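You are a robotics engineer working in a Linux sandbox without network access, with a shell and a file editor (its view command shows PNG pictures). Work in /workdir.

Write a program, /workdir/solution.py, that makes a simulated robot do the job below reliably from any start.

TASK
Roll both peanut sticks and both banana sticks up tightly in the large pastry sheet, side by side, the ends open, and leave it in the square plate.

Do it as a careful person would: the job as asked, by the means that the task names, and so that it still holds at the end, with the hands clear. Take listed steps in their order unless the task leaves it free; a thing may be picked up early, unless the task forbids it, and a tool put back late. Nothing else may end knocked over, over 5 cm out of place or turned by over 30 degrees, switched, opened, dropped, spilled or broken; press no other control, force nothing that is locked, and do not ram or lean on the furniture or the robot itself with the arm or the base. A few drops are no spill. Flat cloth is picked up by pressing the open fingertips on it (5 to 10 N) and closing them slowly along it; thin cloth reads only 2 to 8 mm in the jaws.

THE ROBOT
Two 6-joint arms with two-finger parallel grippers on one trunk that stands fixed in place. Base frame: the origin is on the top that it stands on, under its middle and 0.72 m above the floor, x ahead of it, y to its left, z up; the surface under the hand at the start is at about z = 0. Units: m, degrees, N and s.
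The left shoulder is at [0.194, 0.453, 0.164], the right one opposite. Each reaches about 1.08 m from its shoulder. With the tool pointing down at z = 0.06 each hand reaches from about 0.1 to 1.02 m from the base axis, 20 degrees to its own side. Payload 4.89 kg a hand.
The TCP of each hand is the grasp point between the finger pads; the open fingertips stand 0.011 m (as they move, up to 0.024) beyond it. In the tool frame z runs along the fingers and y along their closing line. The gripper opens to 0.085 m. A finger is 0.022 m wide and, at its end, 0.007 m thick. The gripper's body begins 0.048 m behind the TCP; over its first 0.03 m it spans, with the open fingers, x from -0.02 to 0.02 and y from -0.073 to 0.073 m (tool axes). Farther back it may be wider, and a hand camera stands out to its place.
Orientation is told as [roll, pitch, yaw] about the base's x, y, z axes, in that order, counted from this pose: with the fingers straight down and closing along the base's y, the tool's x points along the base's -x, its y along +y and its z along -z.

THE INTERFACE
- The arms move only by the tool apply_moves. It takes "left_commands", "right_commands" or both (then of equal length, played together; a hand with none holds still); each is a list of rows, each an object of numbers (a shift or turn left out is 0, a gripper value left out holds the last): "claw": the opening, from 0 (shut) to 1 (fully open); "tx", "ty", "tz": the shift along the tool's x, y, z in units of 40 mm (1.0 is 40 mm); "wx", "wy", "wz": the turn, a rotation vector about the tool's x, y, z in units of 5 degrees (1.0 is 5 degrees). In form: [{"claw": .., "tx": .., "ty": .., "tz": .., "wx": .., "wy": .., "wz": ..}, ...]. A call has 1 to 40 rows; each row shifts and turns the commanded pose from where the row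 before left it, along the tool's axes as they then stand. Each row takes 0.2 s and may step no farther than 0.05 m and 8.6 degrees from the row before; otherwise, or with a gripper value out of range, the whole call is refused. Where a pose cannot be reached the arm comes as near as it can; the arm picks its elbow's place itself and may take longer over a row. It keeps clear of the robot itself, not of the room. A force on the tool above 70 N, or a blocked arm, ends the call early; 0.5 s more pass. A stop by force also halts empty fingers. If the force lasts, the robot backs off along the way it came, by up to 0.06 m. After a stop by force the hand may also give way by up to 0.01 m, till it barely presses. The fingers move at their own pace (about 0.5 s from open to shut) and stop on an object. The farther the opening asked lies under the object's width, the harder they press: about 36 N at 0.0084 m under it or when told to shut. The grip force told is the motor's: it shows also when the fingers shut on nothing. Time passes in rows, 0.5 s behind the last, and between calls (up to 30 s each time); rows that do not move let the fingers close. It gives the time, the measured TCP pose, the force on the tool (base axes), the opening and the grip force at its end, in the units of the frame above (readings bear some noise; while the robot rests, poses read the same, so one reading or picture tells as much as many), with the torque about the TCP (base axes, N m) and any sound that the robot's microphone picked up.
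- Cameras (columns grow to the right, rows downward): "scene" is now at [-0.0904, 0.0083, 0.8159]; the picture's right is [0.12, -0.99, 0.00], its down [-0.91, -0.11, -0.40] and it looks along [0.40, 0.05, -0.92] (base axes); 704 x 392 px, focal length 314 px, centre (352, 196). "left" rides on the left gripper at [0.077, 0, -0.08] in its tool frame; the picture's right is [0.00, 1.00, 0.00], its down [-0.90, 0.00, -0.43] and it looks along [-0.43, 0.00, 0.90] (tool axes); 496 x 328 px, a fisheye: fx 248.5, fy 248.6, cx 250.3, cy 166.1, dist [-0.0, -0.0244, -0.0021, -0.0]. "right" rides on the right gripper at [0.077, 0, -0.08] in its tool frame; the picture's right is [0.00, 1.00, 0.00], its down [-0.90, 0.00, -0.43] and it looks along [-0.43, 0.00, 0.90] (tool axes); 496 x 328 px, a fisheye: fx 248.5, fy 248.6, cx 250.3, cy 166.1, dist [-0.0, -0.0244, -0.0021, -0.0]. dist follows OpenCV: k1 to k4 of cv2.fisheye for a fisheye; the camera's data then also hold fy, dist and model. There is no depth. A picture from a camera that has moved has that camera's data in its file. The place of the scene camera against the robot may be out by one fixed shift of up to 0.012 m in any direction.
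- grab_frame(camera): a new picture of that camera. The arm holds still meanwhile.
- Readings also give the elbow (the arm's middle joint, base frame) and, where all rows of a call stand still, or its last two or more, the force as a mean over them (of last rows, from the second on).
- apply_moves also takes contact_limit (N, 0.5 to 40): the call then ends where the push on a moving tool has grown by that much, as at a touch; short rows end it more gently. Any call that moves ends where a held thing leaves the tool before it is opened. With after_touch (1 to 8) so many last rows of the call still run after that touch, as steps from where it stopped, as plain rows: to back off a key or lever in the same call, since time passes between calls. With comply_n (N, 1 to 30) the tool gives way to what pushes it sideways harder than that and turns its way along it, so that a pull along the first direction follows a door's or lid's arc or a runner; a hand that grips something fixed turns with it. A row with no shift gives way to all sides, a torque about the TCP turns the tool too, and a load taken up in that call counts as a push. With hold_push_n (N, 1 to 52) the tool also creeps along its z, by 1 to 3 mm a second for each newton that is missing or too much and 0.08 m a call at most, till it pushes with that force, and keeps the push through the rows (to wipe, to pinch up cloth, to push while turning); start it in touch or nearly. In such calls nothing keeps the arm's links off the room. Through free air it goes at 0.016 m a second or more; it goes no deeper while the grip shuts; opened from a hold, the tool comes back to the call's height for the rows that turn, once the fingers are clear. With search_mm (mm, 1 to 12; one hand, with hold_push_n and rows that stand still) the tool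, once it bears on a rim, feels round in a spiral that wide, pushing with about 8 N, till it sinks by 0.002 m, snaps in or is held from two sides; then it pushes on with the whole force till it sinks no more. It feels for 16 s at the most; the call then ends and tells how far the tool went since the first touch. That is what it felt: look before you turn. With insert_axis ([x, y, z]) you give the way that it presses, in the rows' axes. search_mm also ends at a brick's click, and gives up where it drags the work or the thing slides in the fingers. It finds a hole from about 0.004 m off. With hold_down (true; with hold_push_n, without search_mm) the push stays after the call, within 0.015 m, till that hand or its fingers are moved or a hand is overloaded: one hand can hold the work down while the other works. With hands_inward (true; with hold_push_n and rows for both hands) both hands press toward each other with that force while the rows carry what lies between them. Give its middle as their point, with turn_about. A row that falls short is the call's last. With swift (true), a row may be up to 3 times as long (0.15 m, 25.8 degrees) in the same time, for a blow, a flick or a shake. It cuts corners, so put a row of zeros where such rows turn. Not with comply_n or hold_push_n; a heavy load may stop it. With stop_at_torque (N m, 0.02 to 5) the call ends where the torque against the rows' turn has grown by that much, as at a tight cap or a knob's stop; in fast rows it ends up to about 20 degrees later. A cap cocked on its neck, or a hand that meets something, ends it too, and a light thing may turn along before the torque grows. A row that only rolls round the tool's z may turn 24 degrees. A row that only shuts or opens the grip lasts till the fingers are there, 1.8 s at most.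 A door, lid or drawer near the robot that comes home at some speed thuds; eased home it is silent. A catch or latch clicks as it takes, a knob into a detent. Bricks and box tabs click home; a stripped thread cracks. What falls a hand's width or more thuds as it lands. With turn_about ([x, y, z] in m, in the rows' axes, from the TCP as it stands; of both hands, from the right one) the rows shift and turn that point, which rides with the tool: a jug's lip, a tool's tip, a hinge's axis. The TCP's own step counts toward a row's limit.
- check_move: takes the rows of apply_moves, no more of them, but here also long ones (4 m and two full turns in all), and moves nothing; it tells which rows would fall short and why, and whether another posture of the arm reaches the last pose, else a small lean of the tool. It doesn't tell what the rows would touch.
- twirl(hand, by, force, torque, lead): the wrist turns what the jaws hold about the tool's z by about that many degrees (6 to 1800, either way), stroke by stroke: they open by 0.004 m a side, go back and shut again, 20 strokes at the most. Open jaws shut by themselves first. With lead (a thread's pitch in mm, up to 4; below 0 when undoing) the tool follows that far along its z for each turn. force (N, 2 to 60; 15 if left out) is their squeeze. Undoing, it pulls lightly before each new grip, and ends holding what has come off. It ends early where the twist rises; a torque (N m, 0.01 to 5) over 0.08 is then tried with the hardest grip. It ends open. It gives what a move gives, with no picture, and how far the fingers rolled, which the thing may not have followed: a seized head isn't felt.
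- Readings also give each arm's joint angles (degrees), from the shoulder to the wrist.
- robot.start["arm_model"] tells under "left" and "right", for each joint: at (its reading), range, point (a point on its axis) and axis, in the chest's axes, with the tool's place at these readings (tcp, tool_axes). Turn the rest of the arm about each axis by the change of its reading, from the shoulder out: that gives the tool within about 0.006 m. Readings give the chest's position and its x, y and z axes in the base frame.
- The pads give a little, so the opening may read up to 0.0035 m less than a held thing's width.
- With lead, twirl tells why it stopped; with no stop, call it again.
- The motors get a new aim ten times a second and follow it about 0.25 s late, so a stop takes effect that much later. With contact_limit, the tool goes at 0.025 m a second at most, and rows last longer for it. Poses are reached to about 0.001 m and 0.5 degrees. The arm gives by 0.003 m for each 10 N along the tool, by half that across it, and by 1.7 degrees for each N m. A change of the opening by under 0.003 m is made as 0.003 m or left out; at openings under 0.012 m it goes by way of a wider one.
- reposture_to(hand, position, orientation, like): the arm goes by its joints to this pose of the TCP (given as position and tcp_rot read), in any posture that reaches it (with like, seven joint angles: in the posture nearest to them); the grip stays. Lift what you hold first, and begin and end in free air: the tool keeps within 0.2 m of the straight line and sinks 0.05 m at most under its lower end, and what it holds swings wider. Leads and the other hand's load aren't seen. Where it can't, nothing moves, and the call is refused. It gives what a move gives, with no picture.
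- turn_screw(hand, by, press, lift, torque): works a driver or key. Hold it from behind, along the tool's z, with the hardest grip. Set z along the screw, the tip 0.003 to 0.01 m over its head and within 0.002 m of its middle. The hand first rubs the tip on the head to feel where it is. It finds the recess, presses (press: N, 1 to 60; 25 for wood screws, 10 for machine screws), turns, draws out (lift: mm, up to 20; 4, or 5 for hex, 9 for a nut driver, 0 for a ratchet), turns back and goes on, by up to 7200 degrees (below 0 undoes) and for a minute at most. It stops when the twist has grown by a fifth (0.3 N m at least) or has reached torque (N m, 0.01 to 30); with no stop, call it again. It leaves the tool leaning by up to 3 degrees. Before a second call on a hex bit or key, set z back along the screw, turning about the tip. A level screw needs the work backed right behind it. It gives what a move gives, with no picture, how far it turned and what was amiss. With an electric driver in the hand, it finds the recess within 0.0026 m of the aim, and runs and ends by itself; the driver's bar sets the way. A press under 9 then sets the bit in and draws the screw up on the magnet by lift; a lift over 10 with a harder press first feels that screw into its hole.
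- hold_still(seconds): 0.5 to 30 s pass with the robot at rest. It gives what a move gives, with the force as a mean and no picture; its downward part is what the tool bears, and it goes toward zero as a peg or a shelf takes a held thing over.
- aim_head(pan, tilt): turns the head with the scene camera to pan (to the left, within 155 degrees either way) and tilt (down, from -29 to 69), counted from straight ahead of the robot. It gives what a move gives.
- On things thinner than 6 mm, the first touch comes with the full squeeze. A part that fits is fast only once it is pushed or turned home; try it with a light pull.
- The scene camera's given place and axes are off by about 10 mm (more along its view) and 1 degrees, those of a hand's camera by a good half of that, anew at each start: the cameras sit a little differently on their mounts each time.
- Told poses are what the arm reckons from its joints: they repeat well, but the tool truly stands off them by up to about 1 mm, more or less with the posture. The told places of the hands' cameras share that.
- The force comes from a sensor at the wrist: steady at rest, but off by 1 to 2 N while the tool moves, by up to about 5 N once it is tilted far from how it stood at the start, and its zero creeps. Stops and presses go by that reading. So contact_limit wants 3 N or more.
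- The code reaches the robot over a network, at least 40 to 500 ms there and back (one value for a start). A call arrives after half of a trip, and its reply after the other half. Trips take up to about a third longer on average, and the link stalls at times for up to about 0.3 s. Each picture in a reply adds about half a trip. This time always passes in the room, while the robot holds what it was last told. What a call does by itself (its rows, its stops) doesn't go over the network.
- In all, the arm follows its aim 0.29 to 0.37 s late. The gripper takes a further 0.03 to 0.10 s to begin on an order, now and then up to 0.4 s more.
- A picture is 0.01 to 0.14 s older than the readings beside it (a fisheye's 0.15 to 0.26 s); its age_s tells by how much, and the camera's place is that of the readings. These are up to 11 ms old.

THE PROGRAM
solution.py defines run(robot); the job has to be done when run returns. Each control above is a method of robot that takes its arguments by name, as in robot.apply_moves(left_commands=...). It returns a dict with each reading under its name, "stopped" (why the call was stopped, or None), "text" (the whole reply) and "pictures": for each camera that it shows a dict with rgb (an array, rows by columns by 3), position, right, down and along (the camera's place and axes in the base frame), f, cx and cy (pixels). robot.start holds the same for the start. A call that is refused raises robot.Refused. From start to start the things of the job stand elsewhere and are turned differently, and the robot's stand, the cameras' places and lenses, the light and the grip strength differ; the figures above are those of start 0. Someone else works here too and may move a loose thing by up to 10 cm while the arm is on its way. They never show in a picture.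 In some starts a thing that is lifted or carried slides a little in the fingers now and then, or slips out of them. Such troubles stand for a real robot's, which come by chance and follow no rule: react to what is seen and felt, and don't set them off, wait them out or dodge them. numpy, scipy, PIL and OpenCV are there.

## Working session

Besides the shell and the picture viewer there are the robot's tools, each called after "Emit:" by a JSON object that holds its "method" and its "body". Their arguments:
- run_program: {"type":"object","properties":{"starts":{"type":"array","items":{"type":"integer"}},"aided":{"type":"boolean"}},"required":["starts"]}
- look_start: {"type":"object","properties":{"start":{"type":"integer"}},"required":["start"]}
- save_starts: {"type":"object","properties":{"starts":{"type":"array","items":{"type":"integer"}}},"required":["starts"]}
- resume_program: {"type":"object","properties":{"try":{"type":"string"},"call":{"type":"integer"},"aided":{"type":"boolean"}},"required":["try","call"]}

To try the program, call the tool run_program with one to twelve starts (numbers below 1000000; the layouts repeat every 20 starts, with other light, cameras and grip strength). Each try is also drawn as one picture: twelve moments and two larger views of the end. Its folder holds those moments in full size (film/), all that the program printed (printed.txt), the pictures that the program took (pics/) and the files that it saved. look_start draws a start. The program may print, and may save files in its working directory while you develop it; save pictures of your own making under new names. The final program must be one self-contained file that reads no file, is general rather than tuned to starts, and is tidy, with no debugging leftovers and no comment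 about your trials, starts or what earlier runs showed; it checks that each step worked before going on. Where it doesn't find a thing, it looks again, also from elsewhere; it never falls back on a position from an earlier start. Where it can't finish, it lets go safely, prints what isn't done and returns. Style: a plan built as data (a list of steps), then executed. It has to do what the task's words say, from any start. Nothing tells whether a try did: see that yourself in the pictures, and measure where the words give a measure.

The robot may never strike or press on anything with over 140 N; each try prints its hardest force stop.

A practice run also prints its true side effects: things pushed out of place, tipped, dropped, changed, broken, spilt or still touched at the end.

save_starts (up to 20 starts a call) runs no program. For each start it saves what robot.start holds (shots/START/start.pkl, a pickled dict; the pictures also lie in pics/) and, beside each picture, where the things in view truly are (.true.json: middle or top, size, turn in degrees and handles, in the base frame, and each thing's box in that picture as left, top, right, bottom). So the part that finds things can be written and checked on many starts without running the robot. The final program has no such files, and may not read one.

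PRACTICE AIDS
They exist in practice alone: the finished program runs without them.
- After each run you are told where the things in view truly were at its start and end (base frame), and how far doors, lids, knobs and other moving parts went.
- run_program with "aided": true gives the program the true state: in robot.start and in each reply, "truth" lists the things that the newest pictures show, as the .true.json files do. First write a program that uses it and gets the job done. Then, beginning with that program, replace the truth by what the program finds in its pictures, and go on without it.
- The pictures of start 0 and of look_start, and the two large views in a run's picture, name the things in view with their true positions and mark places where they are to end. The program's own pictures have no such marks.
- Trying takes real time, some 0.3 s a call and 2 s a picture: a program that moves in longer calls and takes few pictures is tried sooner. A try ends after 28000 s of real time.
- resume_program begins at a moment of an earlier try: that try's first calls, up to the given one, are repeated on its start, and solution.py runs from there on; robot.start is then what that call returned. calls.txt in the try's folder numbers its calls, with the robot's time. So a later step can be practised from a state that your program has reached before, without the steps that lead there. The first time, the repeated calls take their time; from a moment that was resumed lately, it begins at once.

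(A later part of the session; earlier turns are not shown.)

```bash
cd /workdir; ls; ls dev; cat dev/lib.py
```

```text
__pycache__
dev
pics
runs
shots
solution.py
start0
view
brief.py
cam.py
e1.py
e10.py
e11.py
e12.py
e13.py
e14.py
e15.py
e16.py
e17.py
e18.py
e19.py
e2.py
e20.py
e21.py
e22.py
e23.py
e24.py
e25.py
e26.py
e27.py
e28.py
e29.py
e3.py
e4.py
e5.py
e6.py
e7.py
e8.py
e9.py
ends.sh
endview.py
g1.py
g2.py
g3.py
g4.py
g5.py
g6.py
g7.py
lib.py
log.sh
mk.sh
ops.py
sheet.py
side.py
stk.py
tm.py
two.sh
v.sh
import time, json, pickle
import numpy as np
import cv2
from scipy.spatial.transform import Rotation as Rot

import builtins
LOG = open('log.txt', 'w')
def print(*a, **k): builtins.print(*a, file=LOG, flush=True)

R0 = np.diag([-1.0, 1.0, -1.0])
UP = np.array([0, 0, 1.0])

def rpy(r=0, p=0, y=0):
    return Rot.from_euler('xyz', [r, p, y], degrees=True).as_matrix() @ R0

def rot(axis, deg):
    a = np.asarray(axis, float)
    return Rot.from_rotvec(a / np.linalg.norm(a) * np.radians(deg)).as_matrix()

def unit(v):
    v = np.asarray(v, float)
    return v / np.linalg.norm(v)

class Halt(Exception): pass

class Bot:
    def __init__(s, robot):
        s.r = robot
        s.last = robot.start
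        s.cmd = {}
        s.truth = {}
        for h in ('left', 'right'):
            s.sync(h)
        s.n = 0
    def pose(s, h):
        return np.array(s.last[h + '_position'], float), rpy(*s.last[h + '_tcp_rot'])
    def sync(s, h):
        s.cmd[h] = s.pose(h)
    def rows(s, h, way, start=None):
        """way: list of dicts p,R,w,step,deg,n"""
        p0, Ra = start or s.cmd[h]
        out = []
        for w in way:
            p1 = np.array(w.get('p', p0), float); Rb = w.get('R', Ra)
            rv = Rot.from_matrix(Ra.T @ Rb).as_rotvec()
            n = w.get('n') or max(1, int(np.ceil(max(np.linalg.norm(p1 - p0) / w.get('step', 0.04), np.degrees(np.linalg.norm(rv)) / w.get('deg', 8.0)) - 1e-6)))
            Rc = Ra
            for i in range(n):
                t = Rc.T @ (p1 - p0) / n / 0.04
                a = np.degrees(rv) / n / 5
                row = dict(tx=t[0], ty=t[1], tz=t[2], wx=a[0], wy=a[1], wz=a[2])
                if 'w' in w:
                    ww = w['w']
                    if 'w0' in w: ww = w['w0'] + (w['w'] - w['w0']) * (i + 1) / n
                    row['claw'] = min(1.0, max(0.0, ww / 0.085))
                out.append({k: float(v) for k, v in row.items()})
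                Rc = Rc @ Rot.from_rotvec(rv / n).as_matrix()
            p0, Ra = p1, Rb
        return out, (p0, Ra)
    def go(s, h, way, tag='', **kw):
        if isinstance(way, dict): way = [way]
        rows, end = s.rows(h, way)
        t0 = time.time()
        for i in range(0, len(rows), 40):
            s.last = s.r.apply_moves(**{h + '_commands': rows[i:i + 40]}, **kw)
            s.n += 1
            if s.last['stopped']: break
        if s.last['stopped'] or kw.get('hold_push_n') or kw.get('comply_n') or np.linalg.norm(s.last[h + '_contact_force']) < 2.5 and np.linalg.norm(s.pose(h)[0] - end[0]) > 0.0008: s.sync(h)
        else: s.cmd[h] = end
        p, R = s.pose(h)
        L = s.last
        if 'short' in L['text']:
            print('SHORT:', [l for l in L['text'].split('\n') if 'short' in l]); s.sync(h)
        print(f"[{s.n}] {tag} {h} rows={len(rows)} t={L['time_s']} real={time.time()-t0:.1f} p={np.round(p,4)} err={np.round((p-end[0])*1000,1)} rot={L[h+'_tcp_rot']} F={L[h+'_contact_force']} T={L[h+'_torque']} w={L[h+'_width']} gf={L[h+'_finger_force']} {L['stopped'] or ''}", flush=True)
        if 'short by' in L['text'] or 'its limit' in (L['stopped'] or '') or 'blocked' in (L['stopped'] or ''): raise Halt(tag)
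        return s.last
    def go2(s, wl, wr, tag='', **kw):
        rl, el = s.rows('left', wl); rr, er = s.rows('right', wr)
        n = max(len(rl), len(rr))
        rl += [{'tx': 0.0}] * (n - len(rl)); rr += [{'tx': 0.0}] * (n - len(rr))
        t0 = time.time()
        for i in range(0, n, 40):
            s.last = s.r.apply_moves(left_commands=rl[i:i + 40], right_commands=rr[i:i + 40], **kw)
            s.n += 1
            if s.last['stopped']: break
        L = s.last
        for h, e in (('left', el), ('right', er)):
            if s.last['stopped'] or kw.get('hold_push_n'): s.sync(h)
            else: s.cmd[h] = e
            p, R = s.pose(h)
            print(f"[{s.n}] {tag} {h} rows={n} t={L['time_s']} real={time.time()-t0:.1f} p={np.round(p,4)} err={np.round((p-e[0])*1000,1)} rot={L[h+'_tcp_rot']} F={L[h+'_contact_force']} w={L[h+'_width']} gf={L[h+'_finger_force']} stop={L['stopped']}", flush=True)
        if 'short by' in L['text'] or L['stopped']: raise Halt(L['text'])
        return s.last
    def check(s, h, way, start=None):
        rows, end = s.rows(h, [dict(w, n=1) for w in way])
        r = s.r.check_move(**{h + '_commands': rows}); s.n += 1
        return r
    def pic(s, cam, name=None):
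        t0 = time.time()
        r = s.r.grab_frame(camera=cam); s.n += 1
        p = r['pictures'][cam]
        s.seen = r.get('truth')
        if name:
            cv2.imwrite(name + '.png', p['rgb'][:, :, ::-1])
            pickle.dump((p, s.seen), open(name + '.pkl', 'wb'))
        return p

def things(truth, name):
    if isinstance(truth, dict): truth = truth.get('things', truth)
    return [t for t in truth if t['name'].endswith(name)]

def show(truth):
    if not truth: return
    for t in things(truth, 'stick') + things(truth, 'sheet'):
        print('    ', {k: v for k, v in t.items() if k not in ('box', 'size')})

def ext(w):
    return np.sqrt(0.0571 ** 2 - (w / 2 - 0.005) ** 2) - 0.0325

def tip(p, R, w, **kw):
    """waypoint with the middle between the fingertips' ends at p"""
    return dict(p=np.asarray(p, float) - R[:, 2] * ext(w), R=R, w=w, **kw)

def shut(p, R, w0, w1, n):
    return [tip(p, R, w0 + (w1 - w0) * (i + 1) / n, n=1) for i in range(n)]

def dirv(yaw):
    return np.array([np.cos(np.radians(yaw)), np.sin(np.radians(yaw)), 0.0])

def leaning(p, yaw, lean, w, **kw):
    """tool leaning along dirv(yaw); the fingers' low corners at p"""
    R = rot(UP, yaw) @ rot([0, 1, 0], lean) @ R0
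    return tip(np.asarray(p) + dirv(yaw) * 0.003 + R[:, 0] * 0.011, R, w, **kw)

def side_view(b, c, lean=36):
    Rl = rot([1, 0, 0], -lean) @ rpy(0, 0, -90)
    b.go('left', [dict(p=c + [0.03, 0.17, 0.16], R=rpy(0, 0, -90), w=0.085), dict(p=c + [0.0, 0.135, 0.045], R=Rl)], 'side')

class Plane:
    """s along u from origin o, z height; tilt > 0 leans the body toward +s"""
    def __init__(s, o, yaw, cam=90):
        s.o = np.array([o[0], o[1], 0.0]); s.u = dirv(yaw); s.v = dirv(yaw + 90); s.yaw = yaw; s.cam = cam
    def R(s, tilt):
        return rot(s.v, tilt) @ rpy(0, 0, s.yaw + s.cam)
    def P(s, a, z, y=0):
        return s.o + s.u * a + s.v * y + UP * z
    def at(s, a, z, tilt, w, finger=0, y=0, **kw):
        """mm; finger=+1: the pad's end of the finger on the +s side is at (a, z)"""
        across = rot(s.v, tilt) @ s.u
        return tip(s.P(a / 1e3, z / 1e3, y / 1e3) - finger * across * w / 2e3, s.R(tilt), w / 1e3, **kw)

def sheet_info(b, P=None):
    for t in things(b.seen or [], 'sheet'):
        C = np.array(t['own_corners'])
        if P: C = np.c_[(C - P.o) @ P.u, (C - P.o) @ P.v, C[:, 2]]
        print('    sheet', np.round(C * 1000).astype(int).tolist(), 'top', t['top_z'], 'open', t['lies_open'])
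    o = []
    for t in things(b.seen or [], 'stick'):
        c = np.array(t['centre'])
        if P: c = np.array([(c - P.o) @ P.u, (c - P.o) @ P.v, c[2]])
        o.append((t['name'][0], *np.round(c * 1000).astype(int).tolist(), t['yaw'], t['tilt']))
    print('    ', o)

def observer(b, h, c, az, lean=36, dist=0.135, z=0.05):
    """camera on the far side of the tool from c, looking at c from azimuth az"""
    d = dirv(az)
    R = rot(np.cross(UP, d), lean) @ rpy(0, 0, az + 180)
    p = np.array([c[0], c[1], 0]) + d * dist + UP * z
    return [dict(p=p + UP * 0.12 + d * 0.01, R=R, w=0.085), dict(p=p, R=R)]

def reach(b, h, way, tag=''):
    r = b.check(h, way)
    t = r['text']
    print('CHECK', tag, 'ok' if 'every row is in reach' in t else t[:600].replace('\n', ' | '), flush=True)
    return 'every row is in reach' in t

def scoop(P, w=22, e=0.0):
    pts = [(2, 2.4, -20, 3), (2.5, 6, -23, 1), (3.5, 10, -27, 1), (7, 14, -31, 1), (11, 16, -35, 1)]
    return [P.at(e + s, z, t, w, -1, n=n) for s, z, t, n in pts] + [P.at(e + 12, 16, -35, x, -1, n=1) for x in (16, 10, 5, 0, 0)]
```

```bash
cd /workdir; cat dev/g7.py; cat dev/cam.py; cat dev/mk.sh dev/log.sh dev/ends.sh dev/brief.py dev/side.py
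```

```text
def corners(b):
    return np.array(things(b.seen, 'sheet')[0]['own_corners'])

def hover(c, z, yaw, w=0.085, **kw):
    return dict(p=[c[0], c[1], z], R=rpy(0, 0, yaw), w=w, **kw)

def spin(y0, y1, deg=23):
    n = int(np.ceil(abs(y1 - y0) / 90))
    return [dict(R=rpy(0, 0, y0 + (y1 - y0) * (i + 1) / n), deg=deg) for i in range(n)]

def edge(b, right):
    """middle of the right or left end, and the direction to the left"""
    C = corners(b); o = np.argsort(C[:, 1]); E = C[o[:2] if right else o[2:]]
    d = E[np.argmax(E[:, 0])] - E[np.argmin(E[:, 0])]
    return E.mean(0) * [1, 1, 0], np.degrees(np.arctan2(d[1], d[0])) + 90

def twist(b, c, c1, turn, yaw, lag=5.5):
    Q = rot(UP, turn)[:2, :2]; sg = np.sign(turn)
    f = np.r_[np.linalg.solve(np.eye(2) - Q, c1[:2] - Q @ c[:2]), 0.008]
    y0 = yaw - 3 * sg; y1 = y0 + turn + lag * sg
    R = rpy(0, 0, y0); w = 0.05
    b.go('left', [tip(f + UP * 0.03, R, w), tip(f + UP * 0.006, R, w, step=0.03), tip(f - UP * 0.0007, R, w, n=2)], 'down')
    p, R = b.cmd['left']; k = int(round(abs(turn) / 90))
    b.go('left', [dict(R=rot(UP, (y1 - y0) * (i + 1) / k) @ R, n=12) for i in range(k)], 'twist', hold_push_n=6)
    b.go('left', [tip(f + UP * 0.04, rpy(0, 0, y1), w, step=0.02)], 'up')
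    return y1

def drag(b, c, d, yaw, turn=0):
    R = rpy(0, 0, yaw); w = 0.05; f = np.r_[c[:2], 0.008]
    b.go('left', [tip(f + UP * 0.03, R, w), tip(f + UP * 0.006, R, w, step=0.03), tip(f - UP * 0.0007, R, w, n=2)], 'down')
    p, R = b.cmd['left']
    b.go('left', [dict(p=p + d, R=rot(UP, turn) @ R, n=5)], 'drag', hold_push_n=6)
    b.go('left', [tip(f + d + UP * 0.04, rpy(0, 0, yaw + turn), w, step=0.02)], 'up')

def grab(b, Q):
    b.go('left', [Q.at(5, 70, -10, 22), Q.at(-6, 30, -20, 22, -1), Q.at(-5, 8, -20, 22, -1, step=0.02)], 'to edge')
    if b.go('left', [Q.at(-5, 2.3, -20, 22, -1, n=2)] + scoop(Q), 'scoop')['left_width'] < 0.0004: raise Halt('scoop')

def crimp(b, Q):
    grab(b, Q)
    b.go('left', [Q.at(14, 17, -18, 0, n=3), Q.at(15, 15, 0, 0, n=3), Q.at(15, 8.0, 0, 0, n=3), Q.at(15, 8.0, 0, 0, n=2)], 'crimp')
    b.go('left', [Q.at(15, 10, 0, 0, n=1), Q.at(15, 10, 0, 10, n=1), Q.at(15, 10, 0, 26, n=2), Q.at(15, 60, 0, 26, n=3)], 'open')

def pinch(b, Q):
    L = b.go('left', [Q.at(12, 60, 0, 26), Q.at(12, 30, 0, 26, n=1), Q.at(12, 11, 0, 26, n=3)] + [Q.at(s, 11, 0, w, n=1) for s, w in ((12.5, 18), (13, 11), (14, 5), (14.5, 0), (14.5, 0))], 'shut')
    if L['left_width'] < 0.0004: raise Halt('pinch')

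def over(b, P, a, r, top, t0):
    first = [P.at(a - r * np.cos(np.radians(t)), 9 + r * np.sin(np.radians(t)), t0 * (1 - t / 88), 0, n=1) for t in (12, 24, 36, 48, 60, 72, 88)]
    r -= top - 10
    z0 = top + (8.5 if r < 35 else 4); last = np.degrees(np.arccos((z0 - top) / r)); s0 = a + r * np.sin(np.radians(last))
    for te in (60, 52, 45, 39, 33, 26, 20, 14, 8):
        if reach(b, 'left', [P.at(a, 70, 0, 0), P.at(s0 + 3, z0, te + 1, 0)], f'tilt {te}'): break
    b.go('left', first + [P.at(a + r * np.sin(np.radians(t)), top + r * np.cos(np.radians(t)), t / last * te, 0, n=1) for t in np.linspace(0, last, 9)[1:]], 'arc')
    if te > 40:
        back = 16 * np.array([np.sin(np.radians(te - 10)), np.cos(np.radians(te - 10))])
        b.go('left', [P.at(s0, z0, te, 7, 1, n=1), P.at(s0, z0, te, 14, 1, n=1), P.at(s0 + back[0], z0 + back[1], te - 5, 14, 1, n=3), P.at(s0 + 10, 75, 0, 14)], 'open')
    else:
        b.go('left', [P.at(s0, z0, te, 7, 1, n=1), P.at(s0, z0, te, 14, 1, n=1), P.at(s0 - 8, z0 + 13, te / 2, 28, -1, n=3), P.at(s0 - 8, 66, 0, 40, -1, n=3)], 'open')

def clasp(b, P, m, off, k):
    g = 34.8 - 5 / k
    L = b.go('left', [P.at(m + off, 60, 0, 52), P.at(m + off, 12, 0, 52, step=0.012), P.at(m + off * 0.6, 12, 0, 46, n=1), P.at(m + off * 0.1, 12, 0, 40, n=1), P.at(m + off * 0.1, 12, 0, g, n=3)], 'grip')
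    for _ in range(5):
        f = L['left_finger_force']
        if 5 <= f <= 8.5: break
        g += np.clip((f - 6.7) / k * 0.8, -1.5, 2)
        L = b.go('left', [P.at(m + off * 0.1, 12, 0, g + 5, n=2), P.at(m + off * 0.1, 12, 0, g, n=3)], f'regrip {g:.1f}')
    return g

def run(robot):
    try: job(robot)
    except Halt as e: print('HALT', e); builtins.print('HALT', e)

def job(robot):
    b = Bot(robot)
    b.seen = robot.start['truth']
    C = corners(b); c = C.mean(0); d = C[3] - C[0]; psi = np.degrees(np.arctan2(d[1], d[0]))
    plate = np.array([t for t in b.seen if t['name'] == 'plate'][0]['top'])
    LAY = [(.181,.062),(.267,.051),(.248,0),(.25,.001),(.199,.058),(.249,.034),(.244,.005),(.184,.05),(.246,.063),(.235,-.003),(.25,.043),(.243,.052),(.269,.002),(.221,-.03),(.203,-.035),(.235,-.013),(.256,.012),(.249,.003),(.235,-.007),(.251,-.006)]
    lay = int(np.argmin(np.linalg.norm(np.array(LAY) - c[:2], axis=1)))
    a, both = {0: (72, 1), 7: (72, 0), 8: (70, 1), 13: (72, 0), 14: (72, 1), 15: (70, 0)}.get(lay, (70, 1))
    print('layout', lay, 'c', c, 'psi', psi, 'a', a, 'both', both)
    robot.aim_head(pan=60, tilt=60)
    p = b.pose('left')[0]
    way = []
    if p[1] > 0.72:
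        p = p + [0, 0.07 * (p[2] < 0.38), 0]; way.append(dict(p=p))
        p = np.r_[p[:2], 0.47]; way.append(dict(p=p))
    way += [dict(p=[0.42, 0.5, max(p[2], 0.26)]), dict(p=[0.38, 0.25, 0.26])]
    b.go2(way, [dict(p=[0.28, -0.19, 0.34], R=rpy(0, 0, -20))])
    park = [dict(p=[0.06 + 0.285 * np.cos(np.radians(t)), -0.42 + 0.285 * np.sin(np.radians(t)), 0.34], R=rpy(0, 0, -20)) for t in (65, 85, 105, 125, 145)]
    b.go('right', park, 'park')
    b.go('left', hover(c, 0.2, psi))
    b.pic('left', 'v_cal0')
    b.go('left', spin(psi, psi - 180)); b.pic('left', 'v_cal1')
    b.go('left', spin(psi - 180, psi - 93) + [dict(p=[c[0], c[1], 0.15])]); b.pic('left', 'v_cal2')
    v = dirv(psi + 90); c1 = c - v * 0.016
    B = Plane(c - v * 0.102, psi + 90, cam=-90)
    def survey(name, right):
        b.go('left', hover(c1, 0.17, psi)); b.pic('left', name); sheet_info(b, B)
        e, th = edge(b, right)
        print('th-psi', round(th - psi, 1), 'overhang', round(-(e - B.o) @ v * 1e3 + (0 if right else 198), 1))
        return e, th
    twist(b, c, c1, 90, psi - 90)
    e, th = survey('v_twist', True)
    crimp(b, Plane(e, th, cam=-90))
    e, th = survey('v_crimp', False)
    y = twist(b, e + dirv(th) * -0.099, c1, -180 - (th - psi - 90), th - 90)
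    b.go('left', spin(y, psi))
    e, th = survey('v_twist2', True)
    cc = e + dirv(th) * 0.099
    if abs(-(e - B.o) @ v * 1e3 - 13) > 2 or abs(th - psi - 90) > 3:
        drag(b, cc, (c1 - cc) @ v * v, th - 90, psi + 90 - th)
        e, th = survey('v_drag', True)
    Q = Plane(e, th, cam=-90); P = Plane(Q.P(0.198, 0), th - 180, cam=90); yaw = th - 90
    if both:
        crimp(b, Q); survey('v_crimp2', True)
    m = 198 - a - 16
    for k, kind in enumerate(('peanut stick', 'banana stick')):
        mm = np.mean([t['centre'] for t in things(robot.start['truth'], kind)], 0); ys = things(robot.start['truth'], kind)[0]['yaw']
        for L in (20, 28, 36, 44):
            if reach(b, 'left', [leaning([mm[0], mm[1] + 0.005, 0.07], ys, L, 0.085), leaning([mm[0], mm[1] + 0.005, 0.006], ys, L, 0.085)], f'lean {L}'): break
        b.go('left', [leaning([mm[0] + 0.03, mm[1] - 0.05, 0.12], ys, L, 0.085), leaning([mm[0], mm[1], 0.07], ys, L, 0.085)], 'over')
        b.pic('left', f'v_tray{k}')
        pair = things(b.seen, kind)
        mm = np.mean([t['centre'] for t in pair], 0); mm[2] = 0.0062; ys = (pair[0]['yaw'] + 90) % 180 - 90; g = (0.031, 0.030)[k]
        b.go('left', [leaning(mm + [0, 0, 0.025], ys, L, 0.066), leaning(mm, ys, L, 0.066, step=0.01)] + [leaning(mm, ys, L, w, n=1) for w in np.linspace(0.062, 0.034, 7)] + [leaning(mm, ys, L, g, n=3)], 'gather')
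        q = Q.P(m / 1e3, 0.0117 + 0.016 * k)
        b.go('left', [leaning(mm + [0, 0, 0.05], ys, L, g, step=0.015), leaning(q + [0, 0, 0.04], yaw, L, g)], 'carry')
        b.pic('left', f'v_carry{k}')
        b.go('left', [leaning(q, yaw, L, g, step=0.01), dict(n=1), leaning(q, yaw, L, 0.038, n=3), leaning(q + [0, 0, 0.05], yaw, L, 0.038, step=0.015)], 'place')
        b.go('left', hover(q, 0.13, yaw)); b.pic('left', f'v_stack{k}'); sheet_info(b, Q)
    b.go('left', [Q.at(m, 50, 0, 39), Q.at(m, 11.5, 0, 39, step=0.01), dict(n=1), Q.at(m, 11.5, 0, 35, n=1), Q.at(m, 11.5, 0, 31.8, n=2)], 'square')
    b.go('left', [Q.at(m, 11.5, 0, 39, n=2), Q.at(m, 60, 0, 39, step=0.016)], 'leave')
    pinch(b, P); k = b.last['left_finger_force'] / 8.4
    over(b, P, a, a - 14.5, 41, 0)
    b.go('left', hover(Q.P(m / 1e3, 0), 0.14, yaw)); b.pic('left', 'v_foldA'); sheet_info(b, P)
    if both: pinch(b, Q); over(b, Q, m - 16, m - 16 - 14.5, 42, 0)
    else: grab(b, Q); over(b, Q, m - 16, m - 16 - 12, 42, -35)
    P = Q
    b.go('left', hover(P.P(m / 1e3, 0), 0.14, yaw)); b.pic('left', 'v_foldB'); sheet_info(b, P)
    g = clasp(b, P, m, 3, k)
    D = Plane(plate - dirv(33) * 0.012, 33, cam=-90)
    b.go('left', [P.at(m, 20, 0, g, n=1), P.at(m, 60, 0, g, n=3), D.at(0, 60, 0, g)], 'carry')
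    b.pic('left', 'v_plate')
    b.go('left', [D.at(0, 25, 0, g), D.at(0, 7.8, 0, g, step=0.008)], 'down')
    b.go('left', [D.at(0, 7.8, 0, 42, n=2), D.at(0, 60, 0, 42, step=0.015), dict(p=D.P(0, 0.12), w=0.085)], 'release')
    b.pic('left', 'v_end'); sheet_info(b, D)
    way = observer(b, 'left', D.o, 123, lean=20, dist=0.09, z=0.09)[1:]
    if reach(b, 'left', way, 'obs'):
        b.go('left', way, 'observer'); b.pic('left', 's50')
import numpy as np, cv2, pickle
def project(p, X):
    X = np.asarray(X, float) - np.array(p['position'])
    x = X @ np.array(p['right']); y = X @ np.array(p['down']); z = X @ np.array(p['along'])
    if p.get('dist') is None or p.get('model') != 'fisheye':
        return np.stack([p['cx'] + p['f'] * x / z, p['cy'] + p.get('fy', p['f']) * y / z], -1)
    r = np.hypot(x, y) + 1e-12; t = np.arctan2(r, z); k = p['dist']
    d = t * (1 + k[0] * t**2 + k[1] * t**4 + k[2] * t**6 + k[3] * t**8)
    return np.stack([p['cx'] + p['f'] * d * x / r, p['cy'] + p['fy'] * d * y / r], -1)
def warp(p, o, u, v, s0, s1, t0, t1, px=4):
    S, T = np.meshgrid(np.arange(s0, s1, 1 / px), np.arange(t1, t0, -1 / px))
    X = np.asarray(o) + S[..., None] * np.asarray(u) / 1e3 + T[..., None] * np.asarray(v) / 1e3
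    q = project(p, X).astype(np.float32)
    return cv2.remap(p['rgb'], q[..., 0], q[..., 1], cv2.INTER_CUBIC)
#!/bin/bash
cd /workdir/dev && cat lib.py "$@" > ../solution.py && python3 -m py_compile ../solution.py && date
#!/bin/bash
f="$1"/log.txt; [ -f $f ] || f="$1"/printed.txt
sed -E 's/ T=\[[^]]*\]//; s/ rows=[0-9]+//; s/ left//; s/; the commanded pose.*//; s/ real=[0-9.]+//; s/ err=\[[^]]*\]//' $f | cut -c1-${2:-210}
#!/bin/bash
# ends.sh RUN: end views of all its starts
cd /workdir/runs; python3 - "$@" <<'P'
import sys,glob,cv2,numpy as np,os
names=sys.argv[2:] or ['v_foldA','v_foldB','v_end','s50']
rows=[]
for d in sorted(glob.glob(sys.argv[1]+'_*'),key=lambda s:int(s.split('start')[1])):
    r=[]
    for n in names:
        im=cv2.imread(f'{d}/{n}.png')
        im=np.zeros((220,180,3),np.uint8) if im is None else np.ascontiguousarray(im[::-1,::-1][60:280,155:335])
        cv2.putText(im,d.split('start')[1]+' '+n,(3,14),0,0.45,(0,255,255),1); r.append(im)
    rows.append(np.vstack(r))
cv2.imwrite('/tmp/a.png',np.hstack(rows))
P
import sys,re
for d in sys.argv[1:]:
    L=open(d+'/log.txt').read().split('\n')
    print('==',d[5:],re.sub(r'c \[.*\] psi','psi',L[0])[:70], [l[:60] for l in L if l.startswith('th-psi')])
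    on=False;tag=''
    for i,l in enumerate(L):
        if '] leave' in l: on=True
        if not on: continue
        m=re.match(r'\[\d+\] (.*?) ?left .* F=(\[.*?\]) .*w=([\d.]+) gf=([\d.]+) (.*)',l)
        if m:
            tag=m[1]
            if tag.startswith(('grip','regrip','scoop','carry','shut')) or m[5].strip(): print(f'  {tag} w={float(m[3])*1000:.1f} f={m[4]}'+(' F='+m[2] if abs(eval(m[2])[2])>3 else '')+(' '+m[5][:60] if m[5].strip() else ''),end=';')
        elif l.startswith('    sheet'):
            c=eval(l[10:l.index(' top')]); st=eval(L[i+1].strip()) if L[i+1].startswith('     [') else []
            print('\n   @'+tag,' '.join(f'({a},{b},{z})' for a,b,z in c),'|',' '.join(f'{t[0]}{t[1]},{t[3]}'+(f'/{t[5]}' if t[5]>5 else '') for t in st))
    print()
import sys, cv2, numpy as np, os
# side.py out cols x0 x1 y0 y1 scale files (pictures are turned upright)
out, cols = sys.argv[1], int(sys.argv[2]); x0,x1,y0,y1=map(int,sys.argv[3:7]); sc=float(sys.argv[7])
ims=[]
for f in sys.argv[8:]:
    im=cv2.imread(f)
    if im is None: continue
    im=im[::-1,::-1][y0:y1,x0:x1]
    im=cv2.resize(im,None,fx=sc,fy=sc,interpolation=cv2.INTER_CUBIC)
    cv2.putText(im,os.path.basename(f)[:-4],(4,16),0,0.55,(0,255,255),2)
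    ims.append(im)
while len(ims)%cols: ims.append(ims[0]*0)
cv2.imwrite(out,np.vstack([np.hstack(ims[i:i+cols]) for i in range(0,len(ims),cols)]))
```

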